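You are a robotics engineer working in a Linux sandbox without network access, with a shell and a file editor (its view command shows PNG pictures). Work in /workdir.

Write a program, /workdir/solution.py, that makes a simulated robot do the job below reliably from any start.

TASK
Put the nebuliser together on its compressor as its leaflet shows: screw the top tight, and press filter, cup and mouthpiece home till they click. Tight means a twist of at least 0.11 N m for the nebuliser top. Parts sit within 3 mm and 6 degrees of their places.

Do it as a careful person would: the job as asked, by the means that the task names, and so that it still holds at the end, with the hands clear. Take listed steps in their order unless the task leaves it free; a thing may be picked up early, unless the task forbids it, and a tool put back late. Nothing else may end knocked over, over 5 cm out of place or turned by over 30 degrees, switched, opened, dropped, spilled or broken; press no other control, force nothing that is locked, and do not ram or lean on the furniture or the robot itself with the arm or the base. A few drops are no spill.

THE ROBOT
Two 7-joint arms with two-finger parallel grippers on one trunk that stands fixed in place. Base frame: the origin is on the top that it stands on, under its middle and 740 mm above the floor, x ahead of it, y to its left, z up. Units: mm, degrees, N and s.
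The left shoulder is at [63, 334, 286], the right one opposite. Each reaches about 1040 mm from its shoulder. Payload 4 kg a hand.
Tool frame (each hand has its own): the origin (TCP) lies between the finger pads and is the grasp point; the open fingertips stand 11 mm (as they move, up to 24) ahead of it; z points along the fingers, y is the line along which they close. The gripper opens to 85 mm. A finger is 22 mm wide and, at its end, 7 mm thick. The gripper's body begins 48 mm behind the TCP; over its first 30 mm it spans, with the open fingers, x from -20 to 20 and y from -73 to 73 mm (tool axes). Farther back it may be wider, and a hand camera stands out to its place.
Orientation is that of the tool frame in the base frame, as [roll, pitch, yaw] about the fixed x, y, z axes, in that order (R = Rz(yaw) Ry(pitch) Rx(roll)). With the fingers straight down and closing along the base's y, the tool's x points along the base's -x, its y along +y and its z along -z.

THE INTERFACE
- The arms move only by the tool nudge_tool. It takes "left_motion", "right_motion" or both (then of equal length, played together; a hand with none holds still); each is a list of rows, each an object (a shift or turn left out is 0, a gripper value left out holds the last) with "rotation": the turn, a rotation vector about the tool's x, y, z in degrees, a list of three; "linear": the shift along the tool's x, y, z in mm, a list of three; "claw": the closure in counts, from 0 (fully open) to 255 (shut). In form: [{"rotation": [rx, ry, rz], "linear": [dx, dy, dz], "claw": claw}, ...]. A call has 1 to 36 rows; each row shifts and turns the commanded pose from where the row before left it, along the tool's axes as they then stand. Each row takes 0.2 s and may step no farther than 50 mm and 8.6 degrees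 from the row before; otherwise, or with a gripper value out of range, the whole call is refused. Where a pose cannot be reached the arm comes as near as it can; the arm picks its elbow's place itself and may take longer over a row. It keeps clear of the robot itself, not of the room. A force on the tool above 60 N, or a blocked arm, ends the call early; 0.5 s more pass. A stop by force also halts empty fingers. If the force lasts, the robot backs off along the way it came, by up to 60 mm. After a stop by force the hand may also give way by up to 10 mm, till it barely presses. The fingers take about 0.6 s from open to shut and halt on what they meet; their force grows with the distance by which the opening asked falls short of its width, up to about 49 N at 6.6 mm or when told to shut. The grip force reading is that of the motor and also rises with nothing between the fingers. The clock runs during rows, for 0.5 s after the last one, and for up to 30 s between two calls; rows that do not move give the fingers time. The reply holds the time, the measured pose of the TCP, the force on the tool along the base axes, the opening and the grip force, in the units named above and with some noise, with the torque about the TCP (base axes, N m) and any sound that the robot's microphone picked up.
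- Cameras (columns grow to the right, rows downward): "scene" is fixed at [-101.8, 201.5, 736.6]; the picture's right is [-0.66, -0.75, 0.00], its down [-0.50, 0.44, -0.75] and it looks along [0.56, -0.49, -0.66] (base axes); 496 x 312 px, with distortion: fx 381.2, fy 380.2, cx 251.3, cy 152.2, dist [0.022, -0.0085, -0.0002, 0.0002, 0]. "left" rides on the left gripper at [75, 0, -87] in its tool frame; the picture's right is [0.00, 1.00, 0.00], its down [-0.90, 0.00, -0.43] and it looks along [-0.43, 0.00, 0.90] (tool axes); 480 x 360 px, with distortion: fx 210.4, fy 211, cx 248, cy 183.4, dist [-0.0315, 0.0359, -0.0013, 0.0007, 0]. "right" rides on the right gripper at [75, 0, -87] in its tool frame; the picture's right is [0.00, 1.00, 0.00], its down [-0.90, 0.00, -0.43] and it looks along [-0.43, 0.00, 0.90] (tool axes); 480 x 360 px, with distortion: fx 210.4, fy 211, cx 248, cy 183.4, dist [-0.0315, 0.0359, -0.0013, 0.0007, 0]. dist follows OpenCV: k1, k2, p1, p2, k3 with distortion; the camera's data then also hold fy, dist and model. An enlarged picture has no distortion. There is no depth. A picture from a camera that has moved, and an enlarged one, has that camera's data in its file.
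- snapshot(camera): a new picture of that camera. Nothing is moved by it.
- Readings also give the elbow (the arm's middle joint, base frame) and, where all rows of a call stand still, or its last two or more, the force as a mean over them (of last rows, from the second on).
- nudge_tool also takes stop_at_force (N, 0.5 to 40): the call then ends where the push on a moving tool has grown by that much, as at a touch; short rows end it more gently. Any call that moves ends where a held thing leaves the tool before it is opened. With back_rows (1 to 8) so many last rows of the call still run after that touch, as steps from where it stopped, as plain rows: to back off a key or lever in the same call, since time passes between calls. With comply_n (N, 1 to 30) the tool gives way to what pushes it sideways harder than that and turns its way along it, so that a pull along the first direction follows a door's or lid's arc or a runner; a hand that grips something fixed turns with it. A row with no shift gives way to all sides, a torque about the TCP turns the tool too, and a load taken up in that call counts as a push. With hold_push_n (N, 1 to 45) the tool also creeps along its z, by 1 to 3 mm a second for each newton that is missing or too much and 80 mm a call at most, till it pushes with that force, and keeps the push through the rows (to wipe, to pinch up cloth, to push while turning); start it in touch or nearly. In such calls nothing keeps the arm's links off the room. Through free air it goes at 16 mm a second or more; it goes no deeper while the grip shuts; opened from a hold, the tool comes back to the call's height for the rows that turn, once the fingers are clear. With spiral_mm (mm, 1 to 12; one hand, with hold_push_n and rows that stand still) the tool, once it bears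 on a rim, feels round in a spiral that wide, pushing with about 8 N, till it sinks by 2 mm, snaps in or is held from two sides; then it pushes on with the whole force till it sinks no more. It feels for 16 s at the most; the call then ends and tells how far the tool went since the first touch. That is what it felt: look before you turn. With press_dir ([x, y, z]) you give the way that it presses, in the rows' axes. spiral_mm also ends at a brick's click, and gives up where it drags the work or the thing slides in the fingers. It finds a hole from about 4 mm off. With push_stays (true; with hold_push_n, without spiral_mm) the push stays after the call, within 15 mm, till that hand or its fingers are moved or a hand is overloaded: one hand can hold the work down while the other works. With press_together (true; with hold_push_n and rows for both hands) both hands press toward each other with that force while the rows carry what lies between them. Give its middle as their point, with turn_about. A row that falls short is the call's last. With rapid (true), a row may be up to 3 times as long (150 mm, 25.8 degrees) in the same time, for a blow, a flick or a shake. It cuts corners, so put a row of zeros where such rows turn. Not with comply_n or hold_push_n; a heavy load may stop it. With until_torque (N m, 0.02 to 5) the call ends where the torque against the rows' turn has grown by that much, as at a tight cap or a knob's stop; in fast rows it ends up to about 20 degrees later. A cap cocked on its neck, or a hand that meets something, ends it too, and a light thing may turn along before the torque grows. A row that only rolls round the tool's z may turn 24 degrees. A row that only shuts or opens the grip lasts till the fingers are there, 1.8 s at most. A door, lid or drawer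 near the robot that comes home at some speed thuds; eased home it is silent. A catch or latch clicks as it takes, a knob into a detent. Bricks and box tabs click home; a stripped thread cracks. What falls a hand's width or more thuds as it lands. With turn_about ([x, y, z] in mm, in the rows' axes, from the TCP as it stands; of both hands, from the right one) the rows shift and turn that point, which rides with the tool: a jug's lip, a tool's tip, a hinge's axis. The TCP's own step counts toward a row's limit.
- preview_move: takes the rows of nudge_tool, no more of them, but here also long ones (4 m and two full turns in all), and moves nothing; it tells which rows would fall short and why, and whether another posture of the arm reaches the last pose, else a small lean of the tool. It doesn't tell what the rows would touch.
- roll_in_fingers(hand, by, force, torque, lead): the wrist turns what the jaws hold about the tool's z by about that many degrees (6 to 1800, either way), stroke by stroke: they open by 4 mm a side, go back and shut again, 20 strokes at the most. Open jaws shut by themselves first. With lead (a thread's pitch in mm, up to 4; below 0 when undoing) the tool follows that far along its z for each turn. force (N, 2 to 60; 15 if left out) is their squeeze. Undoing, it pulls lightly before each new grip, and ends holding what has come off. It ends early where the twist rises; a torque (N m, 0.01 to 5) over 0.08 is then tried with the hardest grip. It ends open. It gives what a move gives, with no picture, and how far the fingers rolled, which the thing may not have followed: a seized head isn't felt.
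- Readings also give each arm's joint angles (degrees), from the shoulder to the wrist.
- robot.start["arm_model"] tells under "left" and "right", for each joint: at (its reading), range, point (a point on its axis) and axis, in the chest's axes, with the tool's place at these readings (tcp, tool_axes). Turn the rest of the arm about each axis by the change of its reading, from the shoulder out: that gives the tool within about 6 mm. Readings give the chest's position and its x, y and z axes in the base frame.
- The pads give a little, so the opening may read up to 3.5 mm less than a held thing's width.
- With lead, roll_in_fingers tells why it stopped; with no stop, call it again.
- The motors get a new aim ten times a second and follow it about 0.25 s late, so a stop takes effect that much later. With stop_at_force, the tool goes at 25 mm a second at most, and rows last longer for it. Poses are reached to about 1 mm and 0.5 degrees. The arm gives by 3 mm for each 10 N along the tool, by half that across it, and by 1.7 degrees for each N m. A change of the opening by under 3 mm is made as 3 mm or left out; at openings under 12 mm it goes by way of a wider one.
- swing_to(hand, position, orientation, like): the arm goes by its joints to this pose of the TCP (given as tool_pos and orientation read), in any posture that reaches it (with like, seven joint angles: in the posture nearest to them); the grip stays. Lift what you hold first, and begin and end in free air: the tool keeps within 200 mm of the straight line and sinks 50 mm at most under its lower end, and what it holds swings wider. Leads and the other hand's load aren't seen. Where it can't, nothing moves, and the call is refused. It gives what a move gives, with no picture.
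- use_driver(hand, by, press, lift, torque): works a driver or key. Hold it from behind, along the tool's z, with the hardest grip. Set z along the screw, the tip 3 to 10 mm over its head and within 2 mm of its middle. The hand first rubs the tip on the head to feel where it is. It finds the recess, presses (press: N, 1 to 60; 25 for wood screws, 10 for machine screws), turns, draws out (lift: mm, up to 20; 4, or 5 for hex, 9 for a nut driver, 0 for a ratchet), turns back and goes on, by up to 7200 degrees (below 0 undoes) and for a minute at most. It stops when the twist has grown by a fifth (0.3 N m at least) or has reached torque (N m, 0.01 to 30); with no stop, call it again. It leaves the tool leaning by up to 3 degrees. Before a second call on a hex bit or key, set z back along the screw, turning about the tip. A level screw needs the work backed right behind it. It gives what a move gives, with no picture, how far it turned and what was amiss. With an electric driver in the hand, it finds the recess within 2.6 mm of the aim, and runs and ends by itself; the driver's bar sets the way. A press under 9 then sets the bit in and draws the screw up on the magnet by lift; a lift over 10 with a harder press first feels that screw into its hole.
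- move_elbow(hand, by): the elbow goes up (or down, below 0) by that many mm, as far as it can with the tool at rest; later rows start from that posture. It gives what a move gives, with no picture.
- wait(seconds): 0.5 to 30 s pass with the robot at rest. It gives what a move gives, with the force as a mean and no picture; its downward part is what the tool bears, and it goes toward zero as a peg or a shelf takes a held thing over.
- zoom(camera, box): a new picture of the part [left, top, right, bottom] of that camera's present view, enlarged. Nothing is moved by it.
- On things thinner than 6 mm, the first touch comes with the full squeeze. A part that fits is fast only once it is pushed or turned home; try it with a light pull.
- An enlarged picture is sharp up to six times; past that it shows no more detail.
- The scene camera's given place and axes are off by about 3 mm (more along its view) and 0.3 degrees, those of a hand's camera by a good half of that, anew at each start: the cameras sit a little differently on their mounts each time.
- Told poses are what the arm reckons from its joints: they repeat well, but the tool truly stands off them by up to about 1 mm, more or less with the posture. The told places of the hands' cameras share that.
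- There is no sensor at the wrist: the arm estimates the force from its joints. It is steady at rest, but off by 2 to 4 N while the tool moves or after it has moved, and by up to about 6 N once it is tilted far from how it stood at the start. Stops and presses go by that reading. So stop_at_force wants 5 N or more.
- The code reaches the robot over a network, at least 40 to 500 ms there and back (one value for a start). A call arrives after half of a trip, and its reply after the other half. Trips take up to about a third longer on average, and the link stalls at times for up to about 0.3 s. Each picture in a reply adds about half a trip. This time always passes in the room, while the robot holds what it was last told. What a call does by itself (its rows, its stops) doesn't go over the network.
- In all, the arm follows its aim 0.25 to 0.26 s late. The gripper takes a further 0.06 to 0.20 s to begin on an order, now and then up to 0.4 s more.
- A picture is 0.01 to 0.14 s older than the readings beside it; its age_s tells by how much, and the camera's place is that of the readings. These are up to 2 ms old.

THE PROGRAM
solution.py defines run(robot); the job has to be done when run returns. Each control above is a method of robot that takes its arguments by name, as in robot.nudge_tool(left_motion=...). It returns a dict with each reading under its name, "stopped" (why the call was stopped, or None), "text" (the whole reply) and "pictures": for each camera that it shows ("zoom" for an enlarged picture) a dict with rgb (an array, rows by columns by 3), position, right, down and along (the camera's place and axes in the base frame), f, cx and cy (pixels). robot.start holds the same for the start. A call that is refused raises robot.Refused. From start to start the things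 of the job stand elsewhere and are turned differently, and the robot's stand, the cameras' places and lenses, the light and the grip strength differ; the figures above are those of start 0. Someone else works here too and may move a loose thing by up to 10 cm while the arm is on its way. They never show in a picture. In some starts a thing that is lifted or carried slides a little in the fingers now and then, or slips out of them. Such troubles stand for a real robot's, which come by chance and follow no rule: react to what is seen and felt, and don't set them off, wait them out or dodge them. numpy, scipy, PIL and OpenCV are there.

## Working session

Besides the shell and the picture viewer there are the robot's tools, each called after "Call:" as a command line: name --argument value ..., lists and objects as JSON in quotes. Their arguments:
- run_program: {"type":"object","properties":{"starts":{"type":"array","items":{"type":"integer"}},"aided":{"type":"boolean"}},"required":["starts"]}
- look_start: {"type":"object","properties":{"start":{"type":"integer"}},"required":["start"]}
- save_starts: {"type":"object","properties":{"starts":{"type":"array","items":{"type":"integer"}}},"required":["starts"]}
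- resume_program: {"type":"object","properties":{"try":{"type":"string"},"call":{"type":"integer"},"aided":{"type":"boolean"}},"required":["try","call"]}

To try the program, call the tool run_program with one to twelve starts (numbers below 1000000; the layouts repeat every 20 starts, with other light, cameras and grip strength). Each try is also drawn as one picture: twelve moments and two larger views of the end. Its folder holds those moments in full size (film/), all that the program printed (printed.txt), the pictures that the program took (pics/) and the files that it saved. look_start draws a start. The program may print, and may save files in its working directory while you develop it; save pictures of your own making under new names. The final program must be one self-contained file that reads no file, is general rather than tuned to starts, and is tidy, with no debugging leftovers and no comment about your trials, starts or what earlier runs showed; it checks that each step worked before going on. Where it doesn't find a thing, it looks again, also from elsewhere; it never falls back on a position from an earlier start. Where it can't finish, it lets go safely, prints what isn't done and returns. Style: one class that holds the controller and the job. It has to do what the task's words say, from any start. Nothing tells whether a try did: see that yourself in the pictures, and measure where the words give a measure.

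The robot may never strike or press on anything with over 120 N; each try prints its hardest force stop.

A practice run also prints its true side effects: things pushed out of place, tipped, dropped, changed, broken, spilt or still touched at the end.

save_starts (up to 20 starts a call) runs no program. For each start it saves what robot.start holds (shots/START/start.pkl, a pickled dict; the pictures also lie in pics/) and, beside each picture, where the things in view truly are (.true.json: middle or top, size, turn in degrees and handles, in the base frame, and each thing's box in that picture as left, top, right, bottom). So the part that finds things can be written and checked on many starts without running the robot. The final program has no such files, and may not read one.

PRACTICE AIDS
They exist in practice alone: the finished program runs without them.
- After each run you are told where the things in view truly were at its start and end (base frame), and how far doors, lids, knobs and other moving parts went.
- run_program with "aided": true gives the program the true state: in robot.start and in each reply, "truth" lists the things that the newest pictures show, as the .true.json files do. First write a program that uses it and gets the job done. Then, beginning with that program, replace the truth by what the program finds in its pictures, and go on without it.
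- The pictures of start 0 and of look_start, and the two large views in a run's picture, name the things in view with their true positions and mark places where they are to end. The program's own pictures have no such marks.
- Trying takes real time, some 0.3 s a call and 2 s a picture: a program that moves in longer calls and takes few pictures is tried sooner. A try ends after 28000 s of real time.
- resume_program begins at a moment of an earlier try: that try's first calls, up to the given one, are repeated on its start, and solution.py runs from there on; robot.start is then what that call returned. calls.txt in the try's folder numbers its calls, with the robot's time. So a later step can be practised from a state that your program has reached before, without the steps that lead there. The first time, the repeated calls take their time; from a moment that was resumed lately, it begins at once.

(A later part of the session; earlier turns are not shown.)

```bash
cd /workdir && wc -l src/*.py && cat src/a_head.py
```

```text
  382 src/a_head.py
  139 src/b_ctl.py
  197 src/c_see.py
  138 src/d_plan.py
  306 src/e_job.py
 1162 total
"""Assemble the nebuliser on its compressor: filter, cup, baffle, top, mouthpiece.

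Things are located by fitting their outlines to pictures of the working hand's camera.
Poses are 4 x 4 matrices in the base frame, in mm and degrees. A part's own frame has
its origin under its middle and z along its axis, as it stands in the finished device.
"""
import contextlib
import itertools

import cv2
import numpy as np
from scipy.spatial.transform import Rotation

X, Y, Z = np.eye(3)


def shift(*offset):
    pose = np.eye(4)
    pose[:3, 3] = np.hstack(offset)
    return pose


def up(height):
    return shift(0, 0, height)


def turn(axis, degrees=1.0):
    pose = np.eye(4)
    pose[:3, :3] = cv2.Rodrigues(np.radians(degrees) * np.asarray(axis, float))[0]
    return pose


def inverse(pose):
    return np.linalg.inv(pose)


def apply(pose, points):
    return np.asarray(points, float) @ pose[:3, :3].T + pose[:3, 3]


def length(vectors):
    return np.linalg.norm(vectors, axis=-1)


def unit(vectors):
    return vectors / np.maximum(length(vectors), 1e-9)[..., None]


def bearing(vector):
    return np.degrees(np.arctan2(vector[1], vector[0]))


def angle_between(first, second):
    return np.degrees(np.arccos(np.clip(first @ second, -1, 1)))


def rotation_vector(pose):
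    return Rotation.from_matrix(pose[:3, :3]).as_rotvec(degrees=True)


def hand_down(heading, lean=0.0):
    """Fingers down and leaning toward the heading; the camera is on the side away from it."""
    return turn(Z, heading) @ turn(Y, 180 - lean)


def righted(tool, share):
    """The tool pose with this share of its lean taken out."""
    lean = unit(np.cross(Z, tool[:3, 2])) * angle_between(tool[:3, 2], -Z)
    return tool @ turn(lean @ tool[:3, :3], share)


def departures(tool, height):
    """Ways to leave a pose for a journey at this height: at once, after rising, or after righting the hand."""
    rise = max(height - tool[2, 3], 0)
    ways = [[]]
    if rise > 15:
        ways.append([up(rise) @ tool])
    if angle_between(tool[:3, 2], -Z) > 16:
        ways.append([up(min(rise, 20)) @ righted(tool, 0.5), up(rise) @ righted(tool, 1)])
    return ways


def lathe(*profile, sides=40, centre=(0, 0), phase=0):
    """Corners of the convex solid with these (radius, height) rings."""
    angles = np.radians(phase + np.arange(sides) * 360 / sides)
    ring = np.c_[np.cos(angles), np.sin(angles), np.zeros(sides)]
    return np.vstack([radius * ring + (*centre, height) for radius, height in profile])


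def block(centre, half, rounding=0.0):
    """Corners of a box, with rounded edges if asked."""
    angles = np.radians(np.linspace(0, 90, 5 if rounding else 1))
    bulge = np.array([(np.cos(a) * np.cos(b), np.sin(a) * np.cos(b), np.sin(b)) for a in angles for b in angles])
    corner = np.array(half) + rounding * (bulge - 1)
    return np.vstack([centre + signs * corner for signs in itertools.product((-1, 1), repeat=3)])


# Each thing as a union of convex pieces.
DECK = 78.0
HOUSING = block((0, 0, DECK / 2), (80, 60, DECK / 2), 12)
SWITCH = (44, 29, 79.4)
SHAPES = {
    "compressor": [lathe((20.8, 78), (20.8, 92), sides=6, centre=(-36, -8), phase=30),
                   lathe((13, 78), (13, 86.9), centre=(44, -16)), block(SWITCH, (11.9, 6.9, 1.4), 0.6)],
    "filter": [lathe((8.5, 0), (8.5, 8)), lathe((13.3, 8), (13.3, 20), (12.3, 21))],
    "cup": [lathe((15.2, 0), (15.2, 15), sides=6), lathe((14.6, 15), (19, 19.7), (19, 57), (18.2, 58))],
    "baffle": [lathe((13.4, 0), (13.4, 2), (7.4, 12.2)), lathe((7.4, 12.2), (7.4, 25.2), (5.9, 30.4)),
               lathe((5.9, 30.4), (5.9, 53.5), (4.5, 56))],
    "top": [lathe((22.5, 0), (22.5, 16)), lathe((10.9, 16), (10.9, 44), (9.6, 45))],
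    "mouthpiece": [lathe((14.5, 0), (14.5, 31), (10.5, 36)), block((0, -21, 27), (10.7, 21, 5), 3)],
}
MIDDLE = {"compressor": (0, 0, 78), "filter": (0, 0, 13), "cup": (0, 0, 30), "baffle": (0, 0, 24),
          "top": (0, 0, 18), "mouthpiece": (0, -8, 20)}

# The ways in which a part can lie on the table: (tilt of its axis, spin about it).
RESTS = {
    "filter": [(0, 0), (180, 0), (90, 0), (62, 0)],
    "cup": [(90, 0), (90, 20), (90, 40), (0, 0), (180, 0)],
    "baffle": [(0, 0), (98.2, 0)],
    "top": [(0, 0), (112.5, 0), (90, 0), (180, 0)],
    "mouthpiece": [(90, 86), (90, -86), (0, 0), (180, 0), (39, 0), (90, 165), (90, 195)],
}

# The parts in the leaflet's order.
#   seat    pose on the compressor
#   entry   height over the seat at which the part first meets what takes it
#   play    height over the seat below which it has gone in
#   sunk    how many of its pieces are then out of sight
#   period  turn after which it fits again, 0 if it is round
#   rock    tilt from which it safely falls back onto its foot
#   press   opening of the fingers that press it home
#   grips   (point on the part, width, how far the fingertips pass the point, headings if not any will do)
PARTS = {
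    "filter": {"seat": shift(44, -16, 78.5), "entry": 9, "play": 5, "sunk": 1, "period": 0, "rock": 15, "press": 0,
               "grips": [((0, 0, 14.5), 27, 7, None)]},
    "cup": {"seat": shift(-36, -8, 78) @ turn(Z, 30), "entry": 14, "play": 8, "sunk": 1, "period": 60, "rock": 10,
            "press": 28, "grips": [((0, 0, 39), 38, 9, None)]},
    "baffle": {"seat": shift(-36, -8, 98), "entry": 38, "play": 5, "sunk": 2, "period": 0, "rock": 15,
               "grips": [((0, 0, 49), 12, 6, None)]},
    "top": {"seat": shift(-36, -8, 124.5), "entry": 12, "play": 8, "sunk": 0, "period": 0, "rock": 28,
            "grips": [((0, 0, 9), 45, 7, None), ((0, 0, 35), 22, 8, None)]},
    "mouthpiece": {"seat": shift(-36, -8, 151.5), "entry": 18, "play": 14, "sunk": 0, "period": 360, "rock": 15,
                   "press": 0, "grips": [((0, 1, 20), 28, 9, (75, 105, 255, 285)), ((0, -13.7, 25), 56, 7, (0, 180))]},
}
CUP_FACET = 30.0
THREAD_TURN = 540.0
THREAD_LEAD = 3.0
TIGHT_TWIST = 0.5
PRESS_LIMIT = 52.0
WOBBLY_HEIGHT = 8.0
PLACE_TOLERANCE = 2.5
TURN_TOLERANCE = 3.5
MOST_TRIES = 16

TABLE = ((-20, 570), (-520, 170))
WORKSPACE = ((140, -340), (460, -20))
# What the hands keep out of: the trunk, the camera's mast, the wall and the workplace on the left.
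SURROUNDINGS = [(shift(0, 0, 0), (72, 45, 130)), (shift(-40, 20, 0), (60, 45, 1000)),
                (shift(850, 0, 0), (200, 1500, 1500)), (shift(0, 480, 0), (1500, 200, 1500)),
                (shift(0, 330, 0), (1500, 200, 90)), (shift(564, 330, 43) @ turn(Y, 28), (100, 260, 205))]
PARKS = {"left": shift(330, 380, 400) @ hand_down(70), "right": shift(250, -640, 400) @ hand_down(150)}
LOOKOUTS = [shift(400, -200, 320) @ hand_down(180), shift(230, -110, 290) @ hand_down(180),
            shift(290, -360, 290) @ hand_down(180), shift(330, 0, 310) @ hand_down(200),
            shift(400, -350, 310) @ hand_down(120), shift(170, -130, 260) @ hand_down(240)]
MAX_ZOOM = 6.0
SPOT_HEIGHT = 16.0
GOOD_FIT = 0.68
FAIR_FIT = 0.5
JAW_PLAY = 13.0
HOVER = 70.0
LIFT = 35.0


def project(picture, points):
    local = apply(inverse(picture["pose"]), points)
    return picture["f"] * local[..., :2] / np.maximum(local[..., 2:], 5) + picture["centre"]


def sight(picture, pixel, height):
    """The point at this height that the pixel shows."""
    origin = picture["pose"][:3, 3]
    ray = picture["pose"][:3, :3] @ np.r_[(pixel - picture["centre"]) / picture["f"], 1]
    return origin + ray * (height - origin[2]) / min(ray[2], -1e-3)


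def sample(image, pixels, interpolation=cv2.INTER_LINEAR):
    return cv2.remap(image, pixels.astype(np.float32), None, interpolation, borderMode=cv2.BORDER_REPLICATE)


def outline(picture, layers, pose, screens=(), spacing=4.0):
    """Points, pixels and outward normals along the visible outlines, and the share that is visible.

    Each layer is a union of convex pieces and hides the layers after it; screens hide them all.
    """
    def hull(corners):
        pixels = project(picture, corners)
        order = cv2.convexHull(pixels.astype(np.float32), returnPoints=False)[:, 0]
        order = np.r_[order, order[0]]
        sides = np.diff(pixels[order], axis=0)
        normals = unit(sides[:, ::-1] * (1, -1))
        return corners[order], np.r_[0, np.cumsum(length(sides))], normals, (pixels[order[1:]] * normals).sum(1)

    hulls = [hull(corners) for corners in screens]
    found = []
    for layer in layers:
        own = [hull(apply(pose, corners)) for corners in layer]
        hulls += own
        for corners, run, normals, _ in own:
            stations = np.arange(0, run[-1], max(spacing, run[-1] / 400))
            points = np.column_stack([np.interp(stations, run, column) for column in corners.T])
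            pixels = project(picture, points)
            seen = ((pixels > 4) & (pixels < picture["size"] - 5)).all(1)
            outer = np.ones(len(points), bool)
            for index, (other, _, sides, offsets) in enumerate(hulls):
                if other is not corners:
                    keep = seen if index < len(screens) else outer
                    keep &= (pixels @ sides.T - offsets).max(1) > 1
            facing = normals[np.searchsorted(run, stations, "right") - 1]
            found.append(np.c_[points, pixels, facing, seen][outer])
    found = np.vstack(found)
    visible = found[found[:, 7] > 0]
    return visible[:, :3], visible[:, 3:5], visible[:, 5:7], len(visible) / len(found)


def nearest_edges(picture, pixels, normals, reach):
    """How far along each normal the likeliest edge lies, and how surely it is one and not a shadow's."""
    steps = np.arange(-reach - 5, reach + 5.1, 0.5)
    profile = sample(picture["tone"], pixels[:, None] + steps[:, None] * normals[:, None], cv2.INTER_CUBIC)
    slope = length(profile[:, 4:] - profile[:, :-4]) / (2 * picture["grain"])
    before, here, after, steps = slope[:, 7:-9], slope[:, 8:-8], slope[:, 9:-7], steps[10:-10]
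    crisp = (here >= np.maximum(before, after)) * (here - 2 * np.minimum(slope[:, :-16], slope[:, 16:]))
    merit = np.minimum(crisp, 8 + 0.05 * crisp) * np.exp(-(steps / reach) ** 2)
    best = np.arange(len(pixels)), merit.argmax(1)
    bend = np.minimum(before[best] - 2 * here[best] + after[best], -1e-6)
    misses = steps[best[1]] + np.clip((before[best] - after[best]) / (4 * bend), -0.5, 0.5)
    return misses, np.clip(crisp[best] / 2 - 0.25, 0, 1)


def edge_maps(picture):
    """Evidence of crisp edges at a third of the picture's size, for eight directions of the normal."""
    across, down = (cv2.Sobel(picture["tone"], -1, *order, scale=0.125) for order in ((1, 0), (0, 1)))
    angles = np.arange(8, dtype=np.float32) * np.pi / 8
    slopes = [length(np.cos(angle) * across + np.sin(angle) * down) / picture["grain"] for angle in angles]
    maps = []
    for index, slope in enumerate(slopes):
        soft = cv2.morphologyEx(slope, cv2.MORPH_OPEN, cv2.getStructuringElement(cv2.MORPH_ELLIPSE, (9, 9)))
        evidence = np.clip((slope - 2 * soft - 1.5 * slopes[index - 4] - 1) / 3, 0, 1)
        evidence = cv2.dilate(cv2.GaussianBlur(evidence, (0, 0), 1), np.ones((5, 5)))
        maps.append(cv2.GaussianBlur(evidence, (0, 0), 2)[::3, ::3])
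    return maps


def tint(picture, name):
    """How much each pixel looks like the thing, or like its switch for the compressor."""
    colour = picture["tone"] - np.log(cv2.medianBlur(picture["rgb"], 75) + np.float32(25))
    red, green, blue = np.moveaxis(colour, 2, 0)
    if name in ("compressor", "baffle"):
        return green - np.maximum(red, blue)
    if name == "filter":
        return np.minimum(red, green) - blue
    if name == "top":
        return blue - np.maximum(red, green)
    if name == "clutter":
        return np.ptp(colour, axis=2) - 0.3
    vivid = cv2.dilate(np.uint8(np.ptp(colour, axis=2) > 0.4), np.ones((7, 7)))
    return np.minimum(length(cv2.Laplacian(picture["tone"], -1, ksize=3)), 0.25) * (1 - vivid)


def tallness(name):
    return np.vstack(SHAPES[name])[:, 2].max()


def lowest(name, pose):
    return apply(pose, HOUSING if name == "compressor" else np.vstack(SHAPES[name]))[:, 2].min()


def grounded(name, pose):
    """The pose, brought into touch with the table or the compressor's deck if it is nearly so."""
    drop = min(-lowest(name, pose), DECK - lowest(name, pose), key=abs)
    return up(drop) @ pose if abs(drop) < 5 else pose


def resting(name, place, heading, tilt, spin):
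    """The pose of a part that lies on this place with its middle over it."""
    pose = shift(place) @ turn(Z, heading) @ turn(X, tilt) @ turn(Z, spin) @ inverse(shift(MIDDLE[name]))
    return up(place[2] - lowest(name, pose)) @ pose


def levelled(name, pose):
    """The pose without that turn about its own axis which makes no odds to the fingers."""
    if PARTS[name]["period"] == 360:
        return pose
    return pose @ turn(Z, bearing(pose[2] if abs(pose[2, 2]) < 0.99 else pose[0]))


def gap(name, first, second):
    """How far apart two poses put a thing, at the point where they differ most."""
    corners = np.vstack(SHAPES[name])
    return length(apply(first, corners) - apply(second, corners)).max()


def leeway(frame, shifts, turns, axis=Z, spin=0.0):
    """Covariance of a pose: spreads along and about the frame's axes, and about one more axis."""
    spread = np.zeros((6, 7))
    spread[:3, :3] = frame[:3, :3] * shifts
    spread[3:, 3:] = np.c_[frame[:3, :3] * turns, axis * spin]
    return spread @ spread.T


def fingertip(width):
    """How far the fingertips stand ahead of the TCP at this opening."""
    return np.sqrt(57.0 ** 2 - (width / 2 - 6.1) ** 2) - 32.9


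def lowest_fingertip(tool, width):
    return apply(tool, block((0, 0, fingertip(width)), (11, width / 2 + 10, 0)))[:, 2].min()


def hand_blocks(width):
    """The pieces of the gripper that its camera sees, in the tool frame."""
    half, tip = width / 2, fingertip(width)
    finger = [block((0, half + 6, tip - 19), (11.5, 6.8, 20)), block((0, half + 18, tip - 58), (18, 22, 20))]
    return finger + [piece * (1, -1, 1) for piece in finger] + [block((0, 0, -62), (20, 45, 14))]


def hand_spheres(width):
    """Spheres (x, y, z, radius) in the tool frame that cover the hand, its cameras and the wrist."""
    half, tip = width / 2, fingertip(width)
    finger = [(x, half + 3.5, tip - z, 3.5) for x in (-8, 0, 8) for z in (3, 11, 19, 27, 35)]
    finger += [(0, half + 6.5, tip - z, 7) for z in (13, 23, 33)]
    finger += [(0, half + 15, tip - 50, 18), (0, (half + 70) / 2, tip / 2 - 58, 22), (0, 55, -68, 23)]
    body = [(0, 0, -72, 25), (0, 28, -85, 28), (0, -28, -85, 28), (-40, 0, -104, 28), (80, 0, -102, 26)]
    body += [(58, y, -155, 28) for y in (-25, 0, 25)] + [(0, 0, -z, 52) for z in range(135, 320, 36)]
    return np.array(finger + [(x, -y, z, radius) for x, y, z, radius in finger] + body)


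def solid(pose, *size):
    """An obstacle about this pose: a cylinder (radius, half height) or a box (three half sizes)."""
    return inverse(pose), np.array(size, float)


def bounding_solid(pose, corners):
    middle, half = (corners.max(0) + corners.min(0)) / 2, np.ptp(corners, axis=0) / 2
    is_round = abs(half[0] - half[1]) < 0.15 * half[0]
    return solid(pose @ shift(middle), *((half[:2].max(), half[2]) if is_round else half))


def clearance(spheres, solids):
    least = np.inf
    for into, size in solids:
        local = np.abs(apply(into, spheres[:, :3]))
        if len(size) == 2:
            local = np.column_stack([np.hypot(local[:, 0], local[:, 1]), local[:, 2]])
        beyond = local - size
        distance = length(np.maximum(beyond, 0)) + np.minimum(beyond.max(1), 0)
        least = min(least, (distance - spheres[:, 3]).min())
    return least


def releases(name, hold, width):
    """The attitudes in which a part held so can be let go on the table: (cost, tilt of its rest, pose), best first."""
    grasp, rock, spheres = inverse(hold), PARTS[name]["rock"], hand_spheres(width + JAW_PLAY)
    across = grasp[:3, 1] if abs(grasp[2, 1]) < 0.7 else grasp[:3, 0]
    rolls = [0] if PARTS[name]["period"] == 360 else [-bearing(across), 180 - bearing(across)]

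    def touching(tool):
        """The part's pose when it or the hand first touches the table, and how far it then has to fall."""
        pose = tool @ hold
        floor, hand = lowest(name, pose), (apply(tool, spheres[:, :3])[:, 2] - spheres[:, 3]).min() - 1
        return shift(-apply(pose, MIDDLE[name])[:2], -min(floor, hand)) @ pose, floor - hand

    found = [(200, 180, touching(hand_down(0))[0])]
    for (tilt, spin), roll, tip in itertools.product(RESTS[name], rolls, (0, -rock / 2, rock / 2, -rock, rock)):
        tool = resting(name, np.zeros(3), 0, tilt, spin + roll) @ grasp @ turn(Y, tip)
        strain = angle_between(tool[:3, 2], -Z) ** 2 / 200 + 60 * abs(tool[2, 1])
        if strain < 30:
            pose, fall = touching(tool)
            if fall < 3:
                found.append((strain + 0.7 * tilt + 0.8 * abs(tip), tilt, pose))
    return sorted(found, key=lambda release: release[0])
```

```bash
cd /workdir && cat src/b_ctl.py src/d_plan.py
```

```text
class NebuliserJob:
    """One arm does the work while the other waits aside. A step that fails raises RuntimeError."""

    def __init__(self, robot):
        self.robot = robot
        self.reading = dict(robot.start)
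        self.random = np.random.default_rng(0)
        self.hand, self.idle_hand = "right", "left"
        self.aim = self.refuge = self.tool()
        self.camera_error = np.eye(4)
        self.calibrated = False
        self.arms = {hand: self.measure_arm(hand) for hand in PARKS}
        foot = shift(self.arms["right"]["shoulder"][:2], 0)
        self.fixtures = [solid(pose, *size) for pose, size in SURROUNDINGS]
        self.fixtures += [solid(foot, 52, 700), solid(foot @ up(270), 75, 80)]
        self.clutter = []
        self.places = {}
        self.mounted = {}
        self.done = []
        self.held = None
        self.hold = None
        self.clicked = False
        self.screwed = 0.0
        self.tries = 0

    # ------------------------------------------------------------------ the arm

    def order(self, control, **arguments):
        try:
            reply = getattr(self.robot, control)(**arguments)
        except self.robot.Refused as refusal:
            raise RuntimeError(f"{control} was refused: {refusal}") from refusal
        self.reading.update(reply)
        self.clicked |= any(sound in reply["text"].partition("heard:")[2] for sound in ("snap", "click"))
        return reply

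    def sense(self, quantity):
        return np.array(self.reading[f"{self.hand}_{quantity}"])

    def width(self):
        return float(self.sense("width"))

    def tool(self, hand=None):
        hand = hand or self.hand
        pose = shift(self.reading[f"{hand}_tool_pos"])
        pose[:3, :3] = Rotation.from_euler("xyz", self.reading[f"{hand}_orientation"], degrees=True).as_matrix()
        return pose

    def chain(self, joints, hand=None):
        """How each link is moved from the arm model's posture, and last the pose of the tool."""
        model = self.robot.start["arm_model"][hand or self.hand]
        links = [shift(self.robot.start["chest position"])]
        for angle, start, point, axis in zip(joints, model["at"], np.array(model["point"]), model["axis"]):
            joint = turn(axis, angle - start)
            joint[:3, 3] = point - joint[:3, :3] @ point
            links.append(links[-1] @ joint)
        tool = shift(model["tcp"])
        tool[:3, :3] = np.transpose(model["tool_axes"])
        return links[1:] + [links[-1] @ tool]

    def measure_arm(self, hand):
        """Link lengths and senses of the joints, taken from the arm standing straight up, and its camera."""
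        model = self.robot.start["arm_model"][hand]
        *links, tool = self.chain(np.zeros(7), hand)
        points = np.array([apply(link, point) for link, point in zip(links, model["point"])])
        senses = [np.sign((link[:3, :3] @ axis).sum()) for link, axis in zip(links, model["axis"])]
        lens = self.develop(self.robot.start["pictures"][hand])
        return {"shoulder": np.r_[points[0, :2], points[1, 2]], "lengths": np.diff([*points[1::2, 2], tool[2, 3]]),
                "senses": np.array(senses), "flange": tool[:3, :3], "range": np.array(model["range"]),
                "lens": lens, "mount": inverse(self.tool(hand)) @ lens["pose"]}

    def joints(self, pose, hand=None):
        """Joint angles for a tool pose with the elbow up, or None if it isn't well within reach."""
        arm = self.arms[hand or self.hand]
        upper, fore, wrist = arm["lengths"]
        reach = pose[:3, 3] - wrist * pose[:3, 2] - arm["shoulder"]
        cosine = (reach @ reach - upper ** 2 - fore ** 2) / (2 * upper * fore)
        if abs(cosine) > 0.95:
            return None
        elbow = np.degrees(np.arccos(cosine))
        shoulder = angle_between(unit(reach), Z) - bearing((upper + fore * cosine, fore * np.sqrt(1 - cosine ** 2)))
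        rest = (turn(Z, bearing(reach)) @ turn(Y, shoulder + elbow))[:3, :3].T @ pose[:3, :3] @ arm["flange"].T
        joints = arm["senses"] * (bearing(reach), shoulder, 0, elbow, bearing(rest[:, 2]),
                                  angle_between(rest[:, 2], Z), bearing(rest[2] * (-1, 1, 1)))
        within = (joints > arm["range"][:, 0] + 3).all() and (joints < arm["range"][:, 1] - 3).all()
        return joints if within and abs(joints[5]) > 10 and abs(joints[0]) < 125 else None

    def facing(self, point, hand=None):
        """The heading of a hand over this point with its wrist in the middle of its range."""
        return bearing(self.arms[hand or self.hand]["shoulder"] - point)

    def reaches(self, point, hand):
        return self.joints(shift(point) @ hand_down(self.facing(point, hand)), hand) is not None

    def swing(self, goal, hand=None):
        """Go through free air by the joints, in legs over which none of them turns far."""
        hand = hand or self.hand
        start, end = np.array(self.reading[f"{hand}_joint angles"]), self.joints(goal, hand)
        postures = np.linspace(start, end, int(np.abs(end - start).max() / 75) + 2)[1:]
        for posture, pose in zip(postures, [self.chain(posture, hand)[-1] for posture in postures[:-1]] + [goal]):
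            angles = Rotation.from_matrix(pose[:3, :3]).as_euler("xyz", degrees=True)
            reply = self.order("swing_to", hand=hand, position=pose[:3, 3].tolist(), orientation=angles.tolist(),
                               like=posture.tolist())
            if hand == self.hand:
                self.aim = self.refuge = self.tool() if reply["stopped"] else pose
            if reply["stopped"]:
                self.check_grip()
                raise RuntimeError(f"the {hand} arm was stopped on its way")

    def glide(self, pose, stride=20.0, twist=8.0, settle=1, **options):
        """Move the tool along a straight line, by so many mm and degrees a row; tells if it was stopped."""
        motion = inverse(self.aim) @ pose
        spin = rotation_vector(motion)
        count = int(np.clip(np.ceil(max(length(motion[:3, 3]) / stride, length(spin) / twist)), 1, 36 - settle))
        rows = [{"linear": (turn(spin, -index / count) @ motion[:, 3] / count)[:3].tolist(),
                 "rotation": (spin / count).tolist()} for index in range(count)]
        reply = self.nudge(rows + [{}] * settle, **options)
        self.aim = self.tool() if reply["stopped"] or "out of reach" in reply["text"] else pose
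        return bool(reply["stopped"])

    def nudge(self, rows, **options):
        return self.order("nudge_tool", **{f"{self.hand}_motion": rows}, **options)

    def approach(self, pose):
        if self.glide(pose, settle=2, stop_at_force=10):
            self.check_grip()
            raise RuntimeError("the hand met something on its way")

    def jaws(self, width):
        self.nudge([{"claw": round(np.interp(width, (0, 24.8, 38.9, 52.2, 64.8, 85), (255, 180, 140, 100, 60, 0)))}])

    def gripping(self):
        return self.width() > 5 and self.sense("gripper_force") > 8

    def check_grip(self):
        if self.held and not self.gripping():
            name, self.held = self.held, None
            raise RuntimeError(f"the {name} has slipped out of the hand")

    # ------------------------------------------------------------------ planning

    def obstacles(self, ignored=None):
        return sum((self.solids(name) for name in self.places if name != ignored), self.fixtures + self.clutter)

    def room(self, tools, width, solids, load=()):
        """How near the hand and its load (points in the tool frame) come to the solids, and to the table."""
        spheres = np.vstack([hand_spheres(width), *(np.r_[point, 0] for point in load)])
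        spheres = np.vstack([np.c_[apply(tool, spheres[:, :3]), spheres[:, 3]] for tool in tools])
        return clearance(spheres, solids), (spheres[:, 2] - spheres[:, 3]).min()

    def detours(self, goal):
        """Lists of poses to pass on the way to the goal, the lowest first, so that nothing can fall far."""
        random, start, end = np.random.default_rng(self.tries), self.sense("joint angles"), self.joints(goal)
        for height in (0, 85, 120, 170, 230, 300) if "compressor" in self.places else (260, 200):
            ends = list(itertools.product(departures(self.tool(), height), departures(goal, height)))
            yield from sorted((first + last[::-1] for first, last in ends), key=len)
            for _ in range(40 if height > (0 if self.held else 190) else 0):
                (first, last), share = ends[random.integers(len(ends))], random.uniform(0.2, 0.8)
                pose = self.chain(start + (end - start) * random.normal(share, 0.15, 7))[-1]
                spot = random.normal(((1 - share) * self.tool() + share * goal)[:2, 3], 80)
                pose[:3, 3] = *np.clip(spot, *WORKSPACE), height
                yield first + [righted(pose, random.random())] + last[::-1]

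    def route(self, goal, margin=15):
        """Poses through which the arm can swing to the goal untouched; none if there is no such way."""
        solids = self.obstacles()
        load = np.vstack(self.pieces(self.held, self.hold))[::5] if self.held else ()
        margin = min(margin, *self.room([self.tool(), goal], self.width(), solids, load)) - 2
        for detour in self.detours(goal) if self.joints(goal) is not None else ():
            postures = [self.sense("joint angles")] + [self.joints(pose) for pose in detour + [goal]]
            if all(posture is not None for posture in postures):
                steps = np.vstack([np.linspace(a, b, int(np.abs(b - a).max() / 3) + 3)
                                   for a, b in itertools.pairwise(postures)])
                if min(self.room([self.chain(step)[-1] for step in steps], self.width(), solids, load)) > margin:
                    return detour + [goal]
        return []

    def travel(self, goal):
        route = self.route(goal) or self.route(goal, margin=6)
        if not route:
            raise RuntimeError("there is no free way for the arm")
        for pose in route:
            self.swing(pose)

    def effort(self, tool, width, solids, rise=LIFT):
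        """How awkward it is to work at this pose, with room behind it and over it; infinite if it can't be done."""
        tools = [tool, tool @ up(-HOVER), up(rise) @ tool]
        postures = [self.joints(pose) for pose in tools]
        if any(posture is None for posture in postures) or np.ptp(postures, axis=0).max() > 45:
            return np.inf
        free, floor = self.room(tools + [(tool + pose) / 2 for pose in tools[1:]], width + JAW_PLAY, solids)
        if free < (2 if self.held else 3) or floor < 1.2:
            return np.inf
        extreme = np.abs(postures).max(0)
        strain = np.maximum(extreme - (90, 90, 0, 136, 110, 105, 130), 0).sum()
        lean = angle_between(tool[:3, 2], -Z)
        return 60 / min(free, 25) + lean ** 2 / 200 + 30 * abs(tool[2, 1]) + strain / 3 + extreme[6] / 40

    def whim(self):
        """A random cost that grows with the tries on a part, so that a fruitless choice isn't repeated for ever."""
        return 4 * max(self.tries - 3, 0) * self.random.random()

    def grasps(self, name, place, steepest=180):
        """The ways to take a part that lies so, with the hand so far off its axis at most: (effort, tool, width)."""
        pitches = [pitch for pitch in (*range(-180, 180, 10), -135, -45, 45, 135) if abs(pitch) <= steepest]
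        ways = [(shift(point) @ hand_down(spin, pitch) @ up(depth - fingertip(width)), width,
                 8 * (-70 < pitch < 0) + 8 * rank)
                for rank, (point, width, depth, spins) in enumerate(PARTS[name]["grips"])
                for spin, pitch in itertools.product(spins or range(0, 360, 15), pitches)]
        if abs(place[2, 2]) < 0.2 and steepest >= 90:
            width = tallness(name)
            ways += [(up(width / 2) @ turn(Z, spin) @ turn(X, side) @ up(9 - fingertip(width)), width, 20)
                     for spin, side in itertools.product(range(0, 360, 10), (-90, 90))]
        frame, floor, solids, grasps = levelled(name, place), lowest(name, place), self.obstacles(name), []
        for grasp, width, dislike in ways:
            tool = frame @ grasp
            if tool[2, 2] < -0.55 and abs(tool[2, 1]) < 0.3:
                tool = up(max(floor + 2.5 - lowest_fingertip(tool, width), 0)) @ tool
                grasps.append((self.effort(tool, width, solids) + dislike, tool, width))
        return sorted((grasp for grasp in grasps if np.isfinite(grasp[0])), key=lambda grasp: grasp[0])

    def best_seat(self, name, hold, width):
        """(effort, pose on the compressor) of the handiest among a part's equally good seats, if held so."""
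        part, view = PARTS[name], unit(self.arms[self.hand]["mount"][:3, 3] - apply(hold, MIDDLE[name]))
        if angle_between(hold[:3, 2], -Z) > 32 or angle_between(hold[:3, 2], view) < 20:
            return np.inf, None
        solids, seats = self.obstacles(name), []
        for yaw in range(0, 360, part["period"] or 15):
            seat = part["seat"] @ turn(Z, yaw)
            tool = self.places["compressor"] @ seat @ inverse(hold)
            seats.append((self.effort(up(3) @ tool, width, solids, part["entry"] + LIFT), seat))
        return min(seats, key=lambda seat: seat[0])

    def best_grasp(self, name):
        """The easiest grasp, if possible one with which the part needn't be laid down again: (tool, width) or None."""
        grasps = self.grasps(name, self.places[name])
        holds = [(name, inverse(tool) @ self.places[name], width) for _, tool, width in grasps]
        onward = [self.best_seat(*hold)[0] for hold in holds]
        if np.isinf(onward).all():
            onward = [releases(*hold)[0][0] for hold in holds]
        costs = [grasp[0] + cost + self.whim() for grasp, cost in zip(grasps, onward)]
        best = [grasps[index][1:] for index in np.argsort(costs)[:4]]
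        return next(((tool, width) for tool, width in best if self.route(tool @ up(-HOVER))), None)

    def free_spots(self):
        """Places on the table with room around them and in easy reach, best first."""
        solids, shoulder, hand = self.obstacles(), self.arms["right"]["shoulder"], self.tool()[:3, 3]

        def merit(spot):
            free = clearance(np.array([[*spot, 10, 0], [*spot, 100, 20]]), solids)
            reach = sum(self.reaches(np.r_[spot, 30], arm) for arm in self.arms)
            return min(free, 90) + min(length(spot - shoulder[:2]) - 275, 0) + 10 * reach - length(spot - hand[:2]) / 25

        spots, grid = [], itertools.product(*np.linspace(*WORKSPACE, 17).T)
        for spot in sorted(map(np.array, grid), key=merit, reverse=True):
            if all(length(spot - other) > 55 for other in spots) and clearance(np.array([[*spot, 10, 0]]), solids) > 45:
                spots.append(spot)
        return [np.r_[spot, 0] for spot in spots[:5]]

    def stopover(self):
        """A pose on the table in which the held part can be left, as near to upright as the hand allows."""
        solids, spots = self.obstacles(), self.free_spots()
        for _, tilt, release in releases(self.held, self.hold, self.width()):
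            choices = []
            for (rank, spot), heading in itertools.product(enumerate(spots), range(0, 360, 30)):
                place = shift(spot) @ turn(Z, heading) @ release
                effort = self.effort(up(3) @ place @ inverse(self.hold), self.width(), solids)
                if np.isfinite(effort):
                    onward = self.grasps(self.held, place, max(tilt - 39, 1))
                    choices.append((effort + (onward[0][0] if onward else 80) + 2 * rank + self.whim(), place))
            routes = [(cost, place, self.route(up(LIFT) @ place @ inverse(self.hold)))
                      for cost, place in sorted(choices, key=lambda choice: choice[0])[:3]]
            choices = [(cost + max(pose[2, 3] for pose in route) / 10, place) for cost, place, route in routes if route]
            if choices:
                return min(choices, key=lambda choice: choice[0])[1]
        raise RuntimeError(f"there is no room to lay the {self.held} down")
```

```bash
cd /workdir && cat src/e_job.py
```

```text
    # ------------------------------------------------------------------ handling

    def change_hands(self):
        self.travel(LOOKOUTS[0])
        self.swing(PARKS[self.hand])
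        self.hand, self.idle_hand = self.idle_hand, self.hand
        self.camera_error, self.calibrated = np.eye(4), False
        self.swing(LOOKOUTS[0])

    def missing(self):
        names = sorted(SHAPES, key=lambda name: name in ("cup", "mouthpiece"))
        return [name for name in names if name not in (*self.places, *self.mounted, self.held)]

    def survey(self):
        """Look the table over, from more places if need be, until everything is found."""
        overview = None
        for lookout in LOOKOUTS:
            if self.joints(lookout) is None or (overview and not self.missing()):
                continue
            self.travel(lookout)
            picture = self.picture()
            overview = overview or picture
            for name, place in list(self.places.items()):
                if outline(picture, self.layers(name), place, self.screens(picture, name, place))[3] > 0.7:
                    self.confirm(name, 12)
            for name in self.missing():
                self.search(name, self.spots(picture, name)[:6])
        self.clutter = [solid(shift(spot[:2], 0), 26, 13) for spot in self.spots(overview, "clutter")]
        if "compressor" not in self.places:
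            raise RuntimeError("the compressor is nowhere to be seen")

    def calibrate(self):
        """Find how the hand's camera sits on its mount from three views of the compressor."""
        place, views = grounded("compressor", self.places["compressor"]), []
        middle = apply(place, MIDDLE["compressor"])
        for aside, height in ((-85, 200), (85, 200), (0, 290)):
            height += 40 * ("cup" in self.mounted)
            self.travel(shift(middle[:2], height) @ hand_down(self.facing(middle) + aside) @ shift(-20, 0, 0))
            self.order("wait", seconds=0.5)
            picture = self.picture(middle, 170)
            views.append((picture, self.screens(picture, "compressor", place)))
        freedom = leeway(np.eye(4), (10, 10, 0.01), (0.01, 0.01, 5))
        pose, quality, error = self.refine("compressor", place, views, freedom, calibrate=True)
        if quality < FAIR_FIT:
            raise RuntimeError("the views of the compressor don't agree")
        self.places["compressor"], self.camera_error, self.calibrated = pose, error, True

    def check_hold(self):
        """Make sure that the part is still between the fingers, and see whether it has slid."""
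        self.check_grip()
        name, tool = self.held, self.tool()
        expected = tool @ self.hold
        picture = self.picture(apply(expected, MIDDLE[name]), 95)
        pinch = tool @ up(fingertip(self.width()) - 8)
        guesses = [pinch @ turn(Y, tip) @ inverse(pinch) @ expected for tip in sorted(range(-40, 41, 5), key=abs)]
        freedom = leeway(tool, (2, 0.3, 2), (0.3, 1.5, 0.3), expected[:3, 2], 8)
        fits = [self.refine(name, expected, [(picture, picture["hand"])], freedom / 400)[:2],
                self.match(name, [expected], picture, 8, freedom), self.match(name, guesses, picture, 15, freedom)]
        if max(quality for _, quality in fits) < GOOD_FIT:
            fits += [self.match(name, [up(-sag) @ guess for guess in guesses[:7]], picture, 8, freedom)
                     for sag in (8, 16, 24)]
        pose, quality = max(fits, key=lambda fit: fit[1] - 0.08 * np.log1p(gap(name, fit[0], expected)))
        if quality > (FAIR_FIT if gap(name, pose, expected) < 8 else GOOD_FIT):
            self.hold = inverse(tool) @ pose

    def pick(self, name, tool, width):
        grasp = inverse(levelled(name, self.places[name])) @ tool

        def target(place):
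            """The grasp on the part as it now lies; a standing cup is taken by two facets, so that it won't turn."""
            held_by = inverse(place) @ levelled(name, place) @ grasp
            askew = bearing(held_by[:3, 1]) % CUP_FACET - CUP_FACET / 2
            return place @ turn(Z, -askew if name == "cup" and place[2, 2] > 0.99 else 0) @ held_by

        self.jaws(width + JAW_PLAY)
        self.travel(tool @ up(-HOVER))
        for back, reach in ((HOVER / 2, 12), (0, 5)):
            self.approach(target(self.locate(name, reach)) @ up(-back))
        place = self.locate(name, 3)
        self.jaws(width - 9)
        if not self.gripping() or abs(self.width() - width) > 5:
            raise RuntimeError(f"the fingers didn't get the {name}")
        place = self.places.pop(name) if self.confirm(name, 4) else place
        self.held, self.hold = name, inverse(self.tool()) @ place
        if self.glide(up(LIFT) @ self.aim, stop_at_force=10) and self.gripping():
            self.held = None
            raise RuntimeError(f"the {name} is stuck")
        self.check_hold()

    def let_go(self):
        self.jaws(self.width() + JAW_PLAY)
        self.held = None
        self.glide(self.aim @ up(-HOVER))
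        self.refuge = self.aim

    def lay_down(self):
        name, place = self.held, self.stopover()
        self.travel(up(LIFT) @ place @ inverse(self.hold))
        self.check_hold()
        if not self.glide(up(8) @ place @ inverse(self.hold), settle=2, stop_at_force=10):
            self.glide(up(-4) @ place @ inverse(self.hold), stride=1.5, stop_at_force=6)
        self.check_grip()
        self.let_go()
        self.search(name, [np.r_[apply(place, MIDDLE[name])[:2], SPOT_HEIGHT]])

    # ------------------------------------------------------------------ assembling

    def insert(self, seat):
        """Set the held part into its place, far enough for it to stay there by itself."""
        name, part = self.held, PARTS[self.held]

        def above(height):
            return up(height) @ self.places["compressor"] @ seat @ inverse(self.hold)

        def stands_out():
            self.locate("compressor")
            self.check_hold()
            return self.tool()[2, 3] - above(0)[2, 3]

        self.travel(above(part["entry"] + LIFT))
        for _ in range(4):
            stands_out()
            goal = above(part["entry"] + 4)
            if gap(name, self.aim @ self.hold, goal @ self.hold) < 0.7 or self.glide(goal, settle=2, stop_at_force=10):
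                break
        self.glide(above(-5), stride=2, stop_at_force=8)
        height = stands_out()
        if height > part["play"]:
            self.nudge([{}] * 3, hold_push_n=9, spiral_mm=3, press_dir=(-self.tool()[2, :3]).tolist())
            self.aim = self.tool()
            height = stands_out()
        if height > part["play"]:
            self.glide(up(LIFT) @ self.aim, stride=6)
            self.lay_down()
            raise RuntimeError(f"the {name} didn't go into its place")
        if height > WOBBLY_HEIGHT:
            self.glide(above(-3), stride=2, stop_at_force=20)
            height = stands_out()
        self.mounted[name] = part["seat"] @ up(height)
        self.let_go()

    def over(self, name, height, width=0.0):
        """The upright pose with the fingertips this high over a part's seat."""
        point = apply(self.places["compressor"] @ PARTS[name]["seat"], (0, 0, height + fingertip(width)))
        return shift(point) @ hand_down(self.facing(point))

    def inspect(self, name):
        """Make sure that a part sits in its place; gives its height over the seat. If askew, it counts as loose."""
        part = PARTS[name]
        self.travel(self.over(name, tallness(name) + HOVER))
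        seat = self.locate("compressor") @ part["seat"]
        picture = self.picture(apply(seat, (0, 0, 0.7 * tallness(name))), 100)
        self.mounted[name] = part["seat"]
        spins = range(-36, 37, 6) if part["period"] == 360 else [0]
        freedom = leeway(seat, (0.1, 0.1, 3), (0.05, 0.05, 0.05 + max(spins)))
        view = picture, picture["hand"] + [apply(seat, piece) for piece in SHAPES[name][1:part["sunk"]]]
        pose, quality, _ = max(
            (self.refine(name, seat @ up(height) @ turn(Z, spin), [view], freedom)
             for height, spin in itertools.product(range(0, part["entry"], 4), spins)), key=lambda fit: fit[1])
        error = inverse(seat) @ pose
        seen = quality > FAIR_FIT and error[2, 3] > -5
        straight = length(error[:2, 3]) < PLACE_TOLERANCE and length(rotation_vector(error)) < TURN_TOLERANCE
        if seen and straight and error[2, 3] < part["play"]:
            self.mounted[name] = part["seat"] @ up(error[2, 3])
            return error[2, 3]
        if not self.clicked and not self.screwed:
            del self.mounted[name]
            tips = [tip * turn(Z, heading)[:3, 0] for tip in (0, 12, 24) for heading in range(0, 360 if tip else 1, 45)]
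            guesses = [seat @ up(part["play"]) @ turn(tip) @ turn(Z, spin)
                       for tip in tips for spin in range(0, part["period"] or 1, 10)]
            askew, quality = self.match(name, guesses, picture, 15, leeway(seat, (3, 3, 3), (3, 3, 8)))
            if seen or quality > GOOD_FIT:
                self.places[name] = pose if seen else askew
        raise RuntimeError(f"the {name} doesn't sit in its place")

    def press(self, name):
        """Push a part home with the fingertips, harder step by step, until it clicks."""
        height, width = self.inspect(name), PARTS[name]["press"]
        home = self.over(name, tallness(name), width)
        self.jaws(width)
        self.approach(up(height + 6) @ home)
        self.locate("compressor", 3)
        unloaded = self.sense("ft_force")
        for _ in range(18):
            push = self.sense("ft_force") - unloaded
            height = self.tool()[2, 3] - home[2, 3]
            if push[2] > (4 if self.clicked else PRESS_LIMIT) or height < -4:
                break
            self.glide(shift(0.2 * push[:2] * (push[2] > 6), -3) @ self.aim, stride=3, settle=2)
        self.glide(up(height + 5) @ home, stride=8)
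        self.glide(up(HOVER) @ home)
        if abs(height) > (PLACE_TOLERANCE if self.clicked else 0.6):
            raise RuntimeError(f"the {name} didn't click home")

    def stroke(self, width):
        """Grip the top and give it a turn of the wrist, in small steps near the thread's end; tells if it is tight.

        It is tight when the twist stays well over the drift of its reading, or takes the compressor along.
        """
        heading, home = self.locate("compressor", 3)[:3, 0], self.over("top", 2, width)
        angle, twist, resisted = -80, 0.0, False

        def pose(ahead, push=2.0):
            left = max(THREAD_TURN - self.screwed - ahead, 0)
            return up(THREAD_LEAD * left / 360 - push) @ home @ turn(Z, angle + ahead)

        self.glide(pose(0, push=0))
        self.jaws(0)
        if abs(self.width() - width) > 4:
            raise RuntimeError("the fingers didn't get the top")
        self.glide(pose(0))
        while angle < 80:
            free_run = 0 if resisted else min(80 - angle, THREAD_TURN - 45 - self.screwed)
            if free_run > 8:
                resisted = self.glide(pose(free_run), twist=6, until_torque=0.35)
            else:
                self.glide(pose(4), twist=2)
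            turned = rotation_vector(inverse(home) @ self.aim)[2].round() - angle
            angle, self.screwed = angle + turned, self.screwed + turned
            last_twist, twist = twist, self.sense("ft_torque")[2]
            last_heading, heading = heading, self.locate("compressor")[:3, 0]
            if min(twist, last_twist) > TIGHT_TWIST or angle_between(heading, last_heading) > 2:
                if free_run <= 8:
                    return True
                resisted = True
        self.glide(pose(0, push=0))
        self.jaws(width + JAW_PLAY)
        return False

    def screw(self):
        width = PARTS["top"]["grips"][0][1]
        height = self.inspect("top")
        self.jaws(width + JAW_PLAY)
        self.approach(self.over("top", height + 2, width))
        if not any(self.stroke(width) for _ in range(6)):
            raise RuntimeError("the top doesn't get tight")
        self.let_go()
        if self.inspect("top") > PLACE_TOLERANCE:
            raise RuntimeError("the top stands too high")

    # ------------------------------------------------------------------ the job

    def advance(self, name):
        """Do the next things that this part needs, as far as they go in one run."""
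        if self.hand == "left" and not self.held and self.tries % 5 == 0:
            self.change_hands()
        self.survey()
        if not self.calibrated:
            self.calibrate()
        if not self.held:
            grasp = self.best_grasp(name) if name in self.places else None
            can_swap = not grasp or self.reaches(apply(self.places[name], MIDDLE[name]), self.idle_hand)
            if (name in self.places and not grasp) or (can_swap and self.joints(self.over(name, 5)) is None):
                return self.change_hands()
            if grasp:
                self.pick(name, *grasp)
        if self.held:
            effort, seat = self.best_seat(name, self.hold, self.width())
            if np.isinf(effort):
                return self.lay_down()
            self.insert(seat)
        if name == "top":
            self.screw()
        elif "press" in PARTS[name]:
            self.press(name)
        else:
            self.inspect(name)
        self.mounted[name] = PARTS[name]["seat"]
        self.done.append(name)

    def back_off(self):
        """Go back to free air; a part that the hand carries stays in it."""
        if self.gripping() and not self.held:
            self.jaws(self.width() + JAW_PLAY)
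        self.glide(shift(self.refuge[:3, 3] - self.aim[:3, 3]) @ self.aim)
        self.check_grip()

    def attempt(self, step, *arguments):
        """Try a step; after a setback, say so and get the hand clear."""
        try:
            step(*arguments)
        except RuntimeError as setback:
            print(f"Setback: {setback}.")
            with contextlib.suppress(RuntimeError):
                self.back_off()

    def get_ready(self):
        self.swing(PARKS[self.idle_hand], self.idle_hand)
        self.swing(LOOKOUTS[0])
        self.fixtures += self.find_leaflet(self.picture())

    def run(self):
        self.attempt(self.get_ready)
        for name in PARTS:
            self.tries, self.clicked, self.screwed = 0, False, 0.0
            while name not in self.done and self.tries < MOST_TRIES:
                self.attempt(self.advance, name)
                self.tries += 1
            if name not in self.done:
                break
        for _ in range(3):
            if self.held:
                self.attempt(self.lay_down)
        self.attempt(self.travel, LOOKOUTS[0])
        undone = [name for name in PARTS if name not in self.done]
        print(f"Not done: {', '.join(undone)}." if undone else "The nebuliser is put together.")
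```

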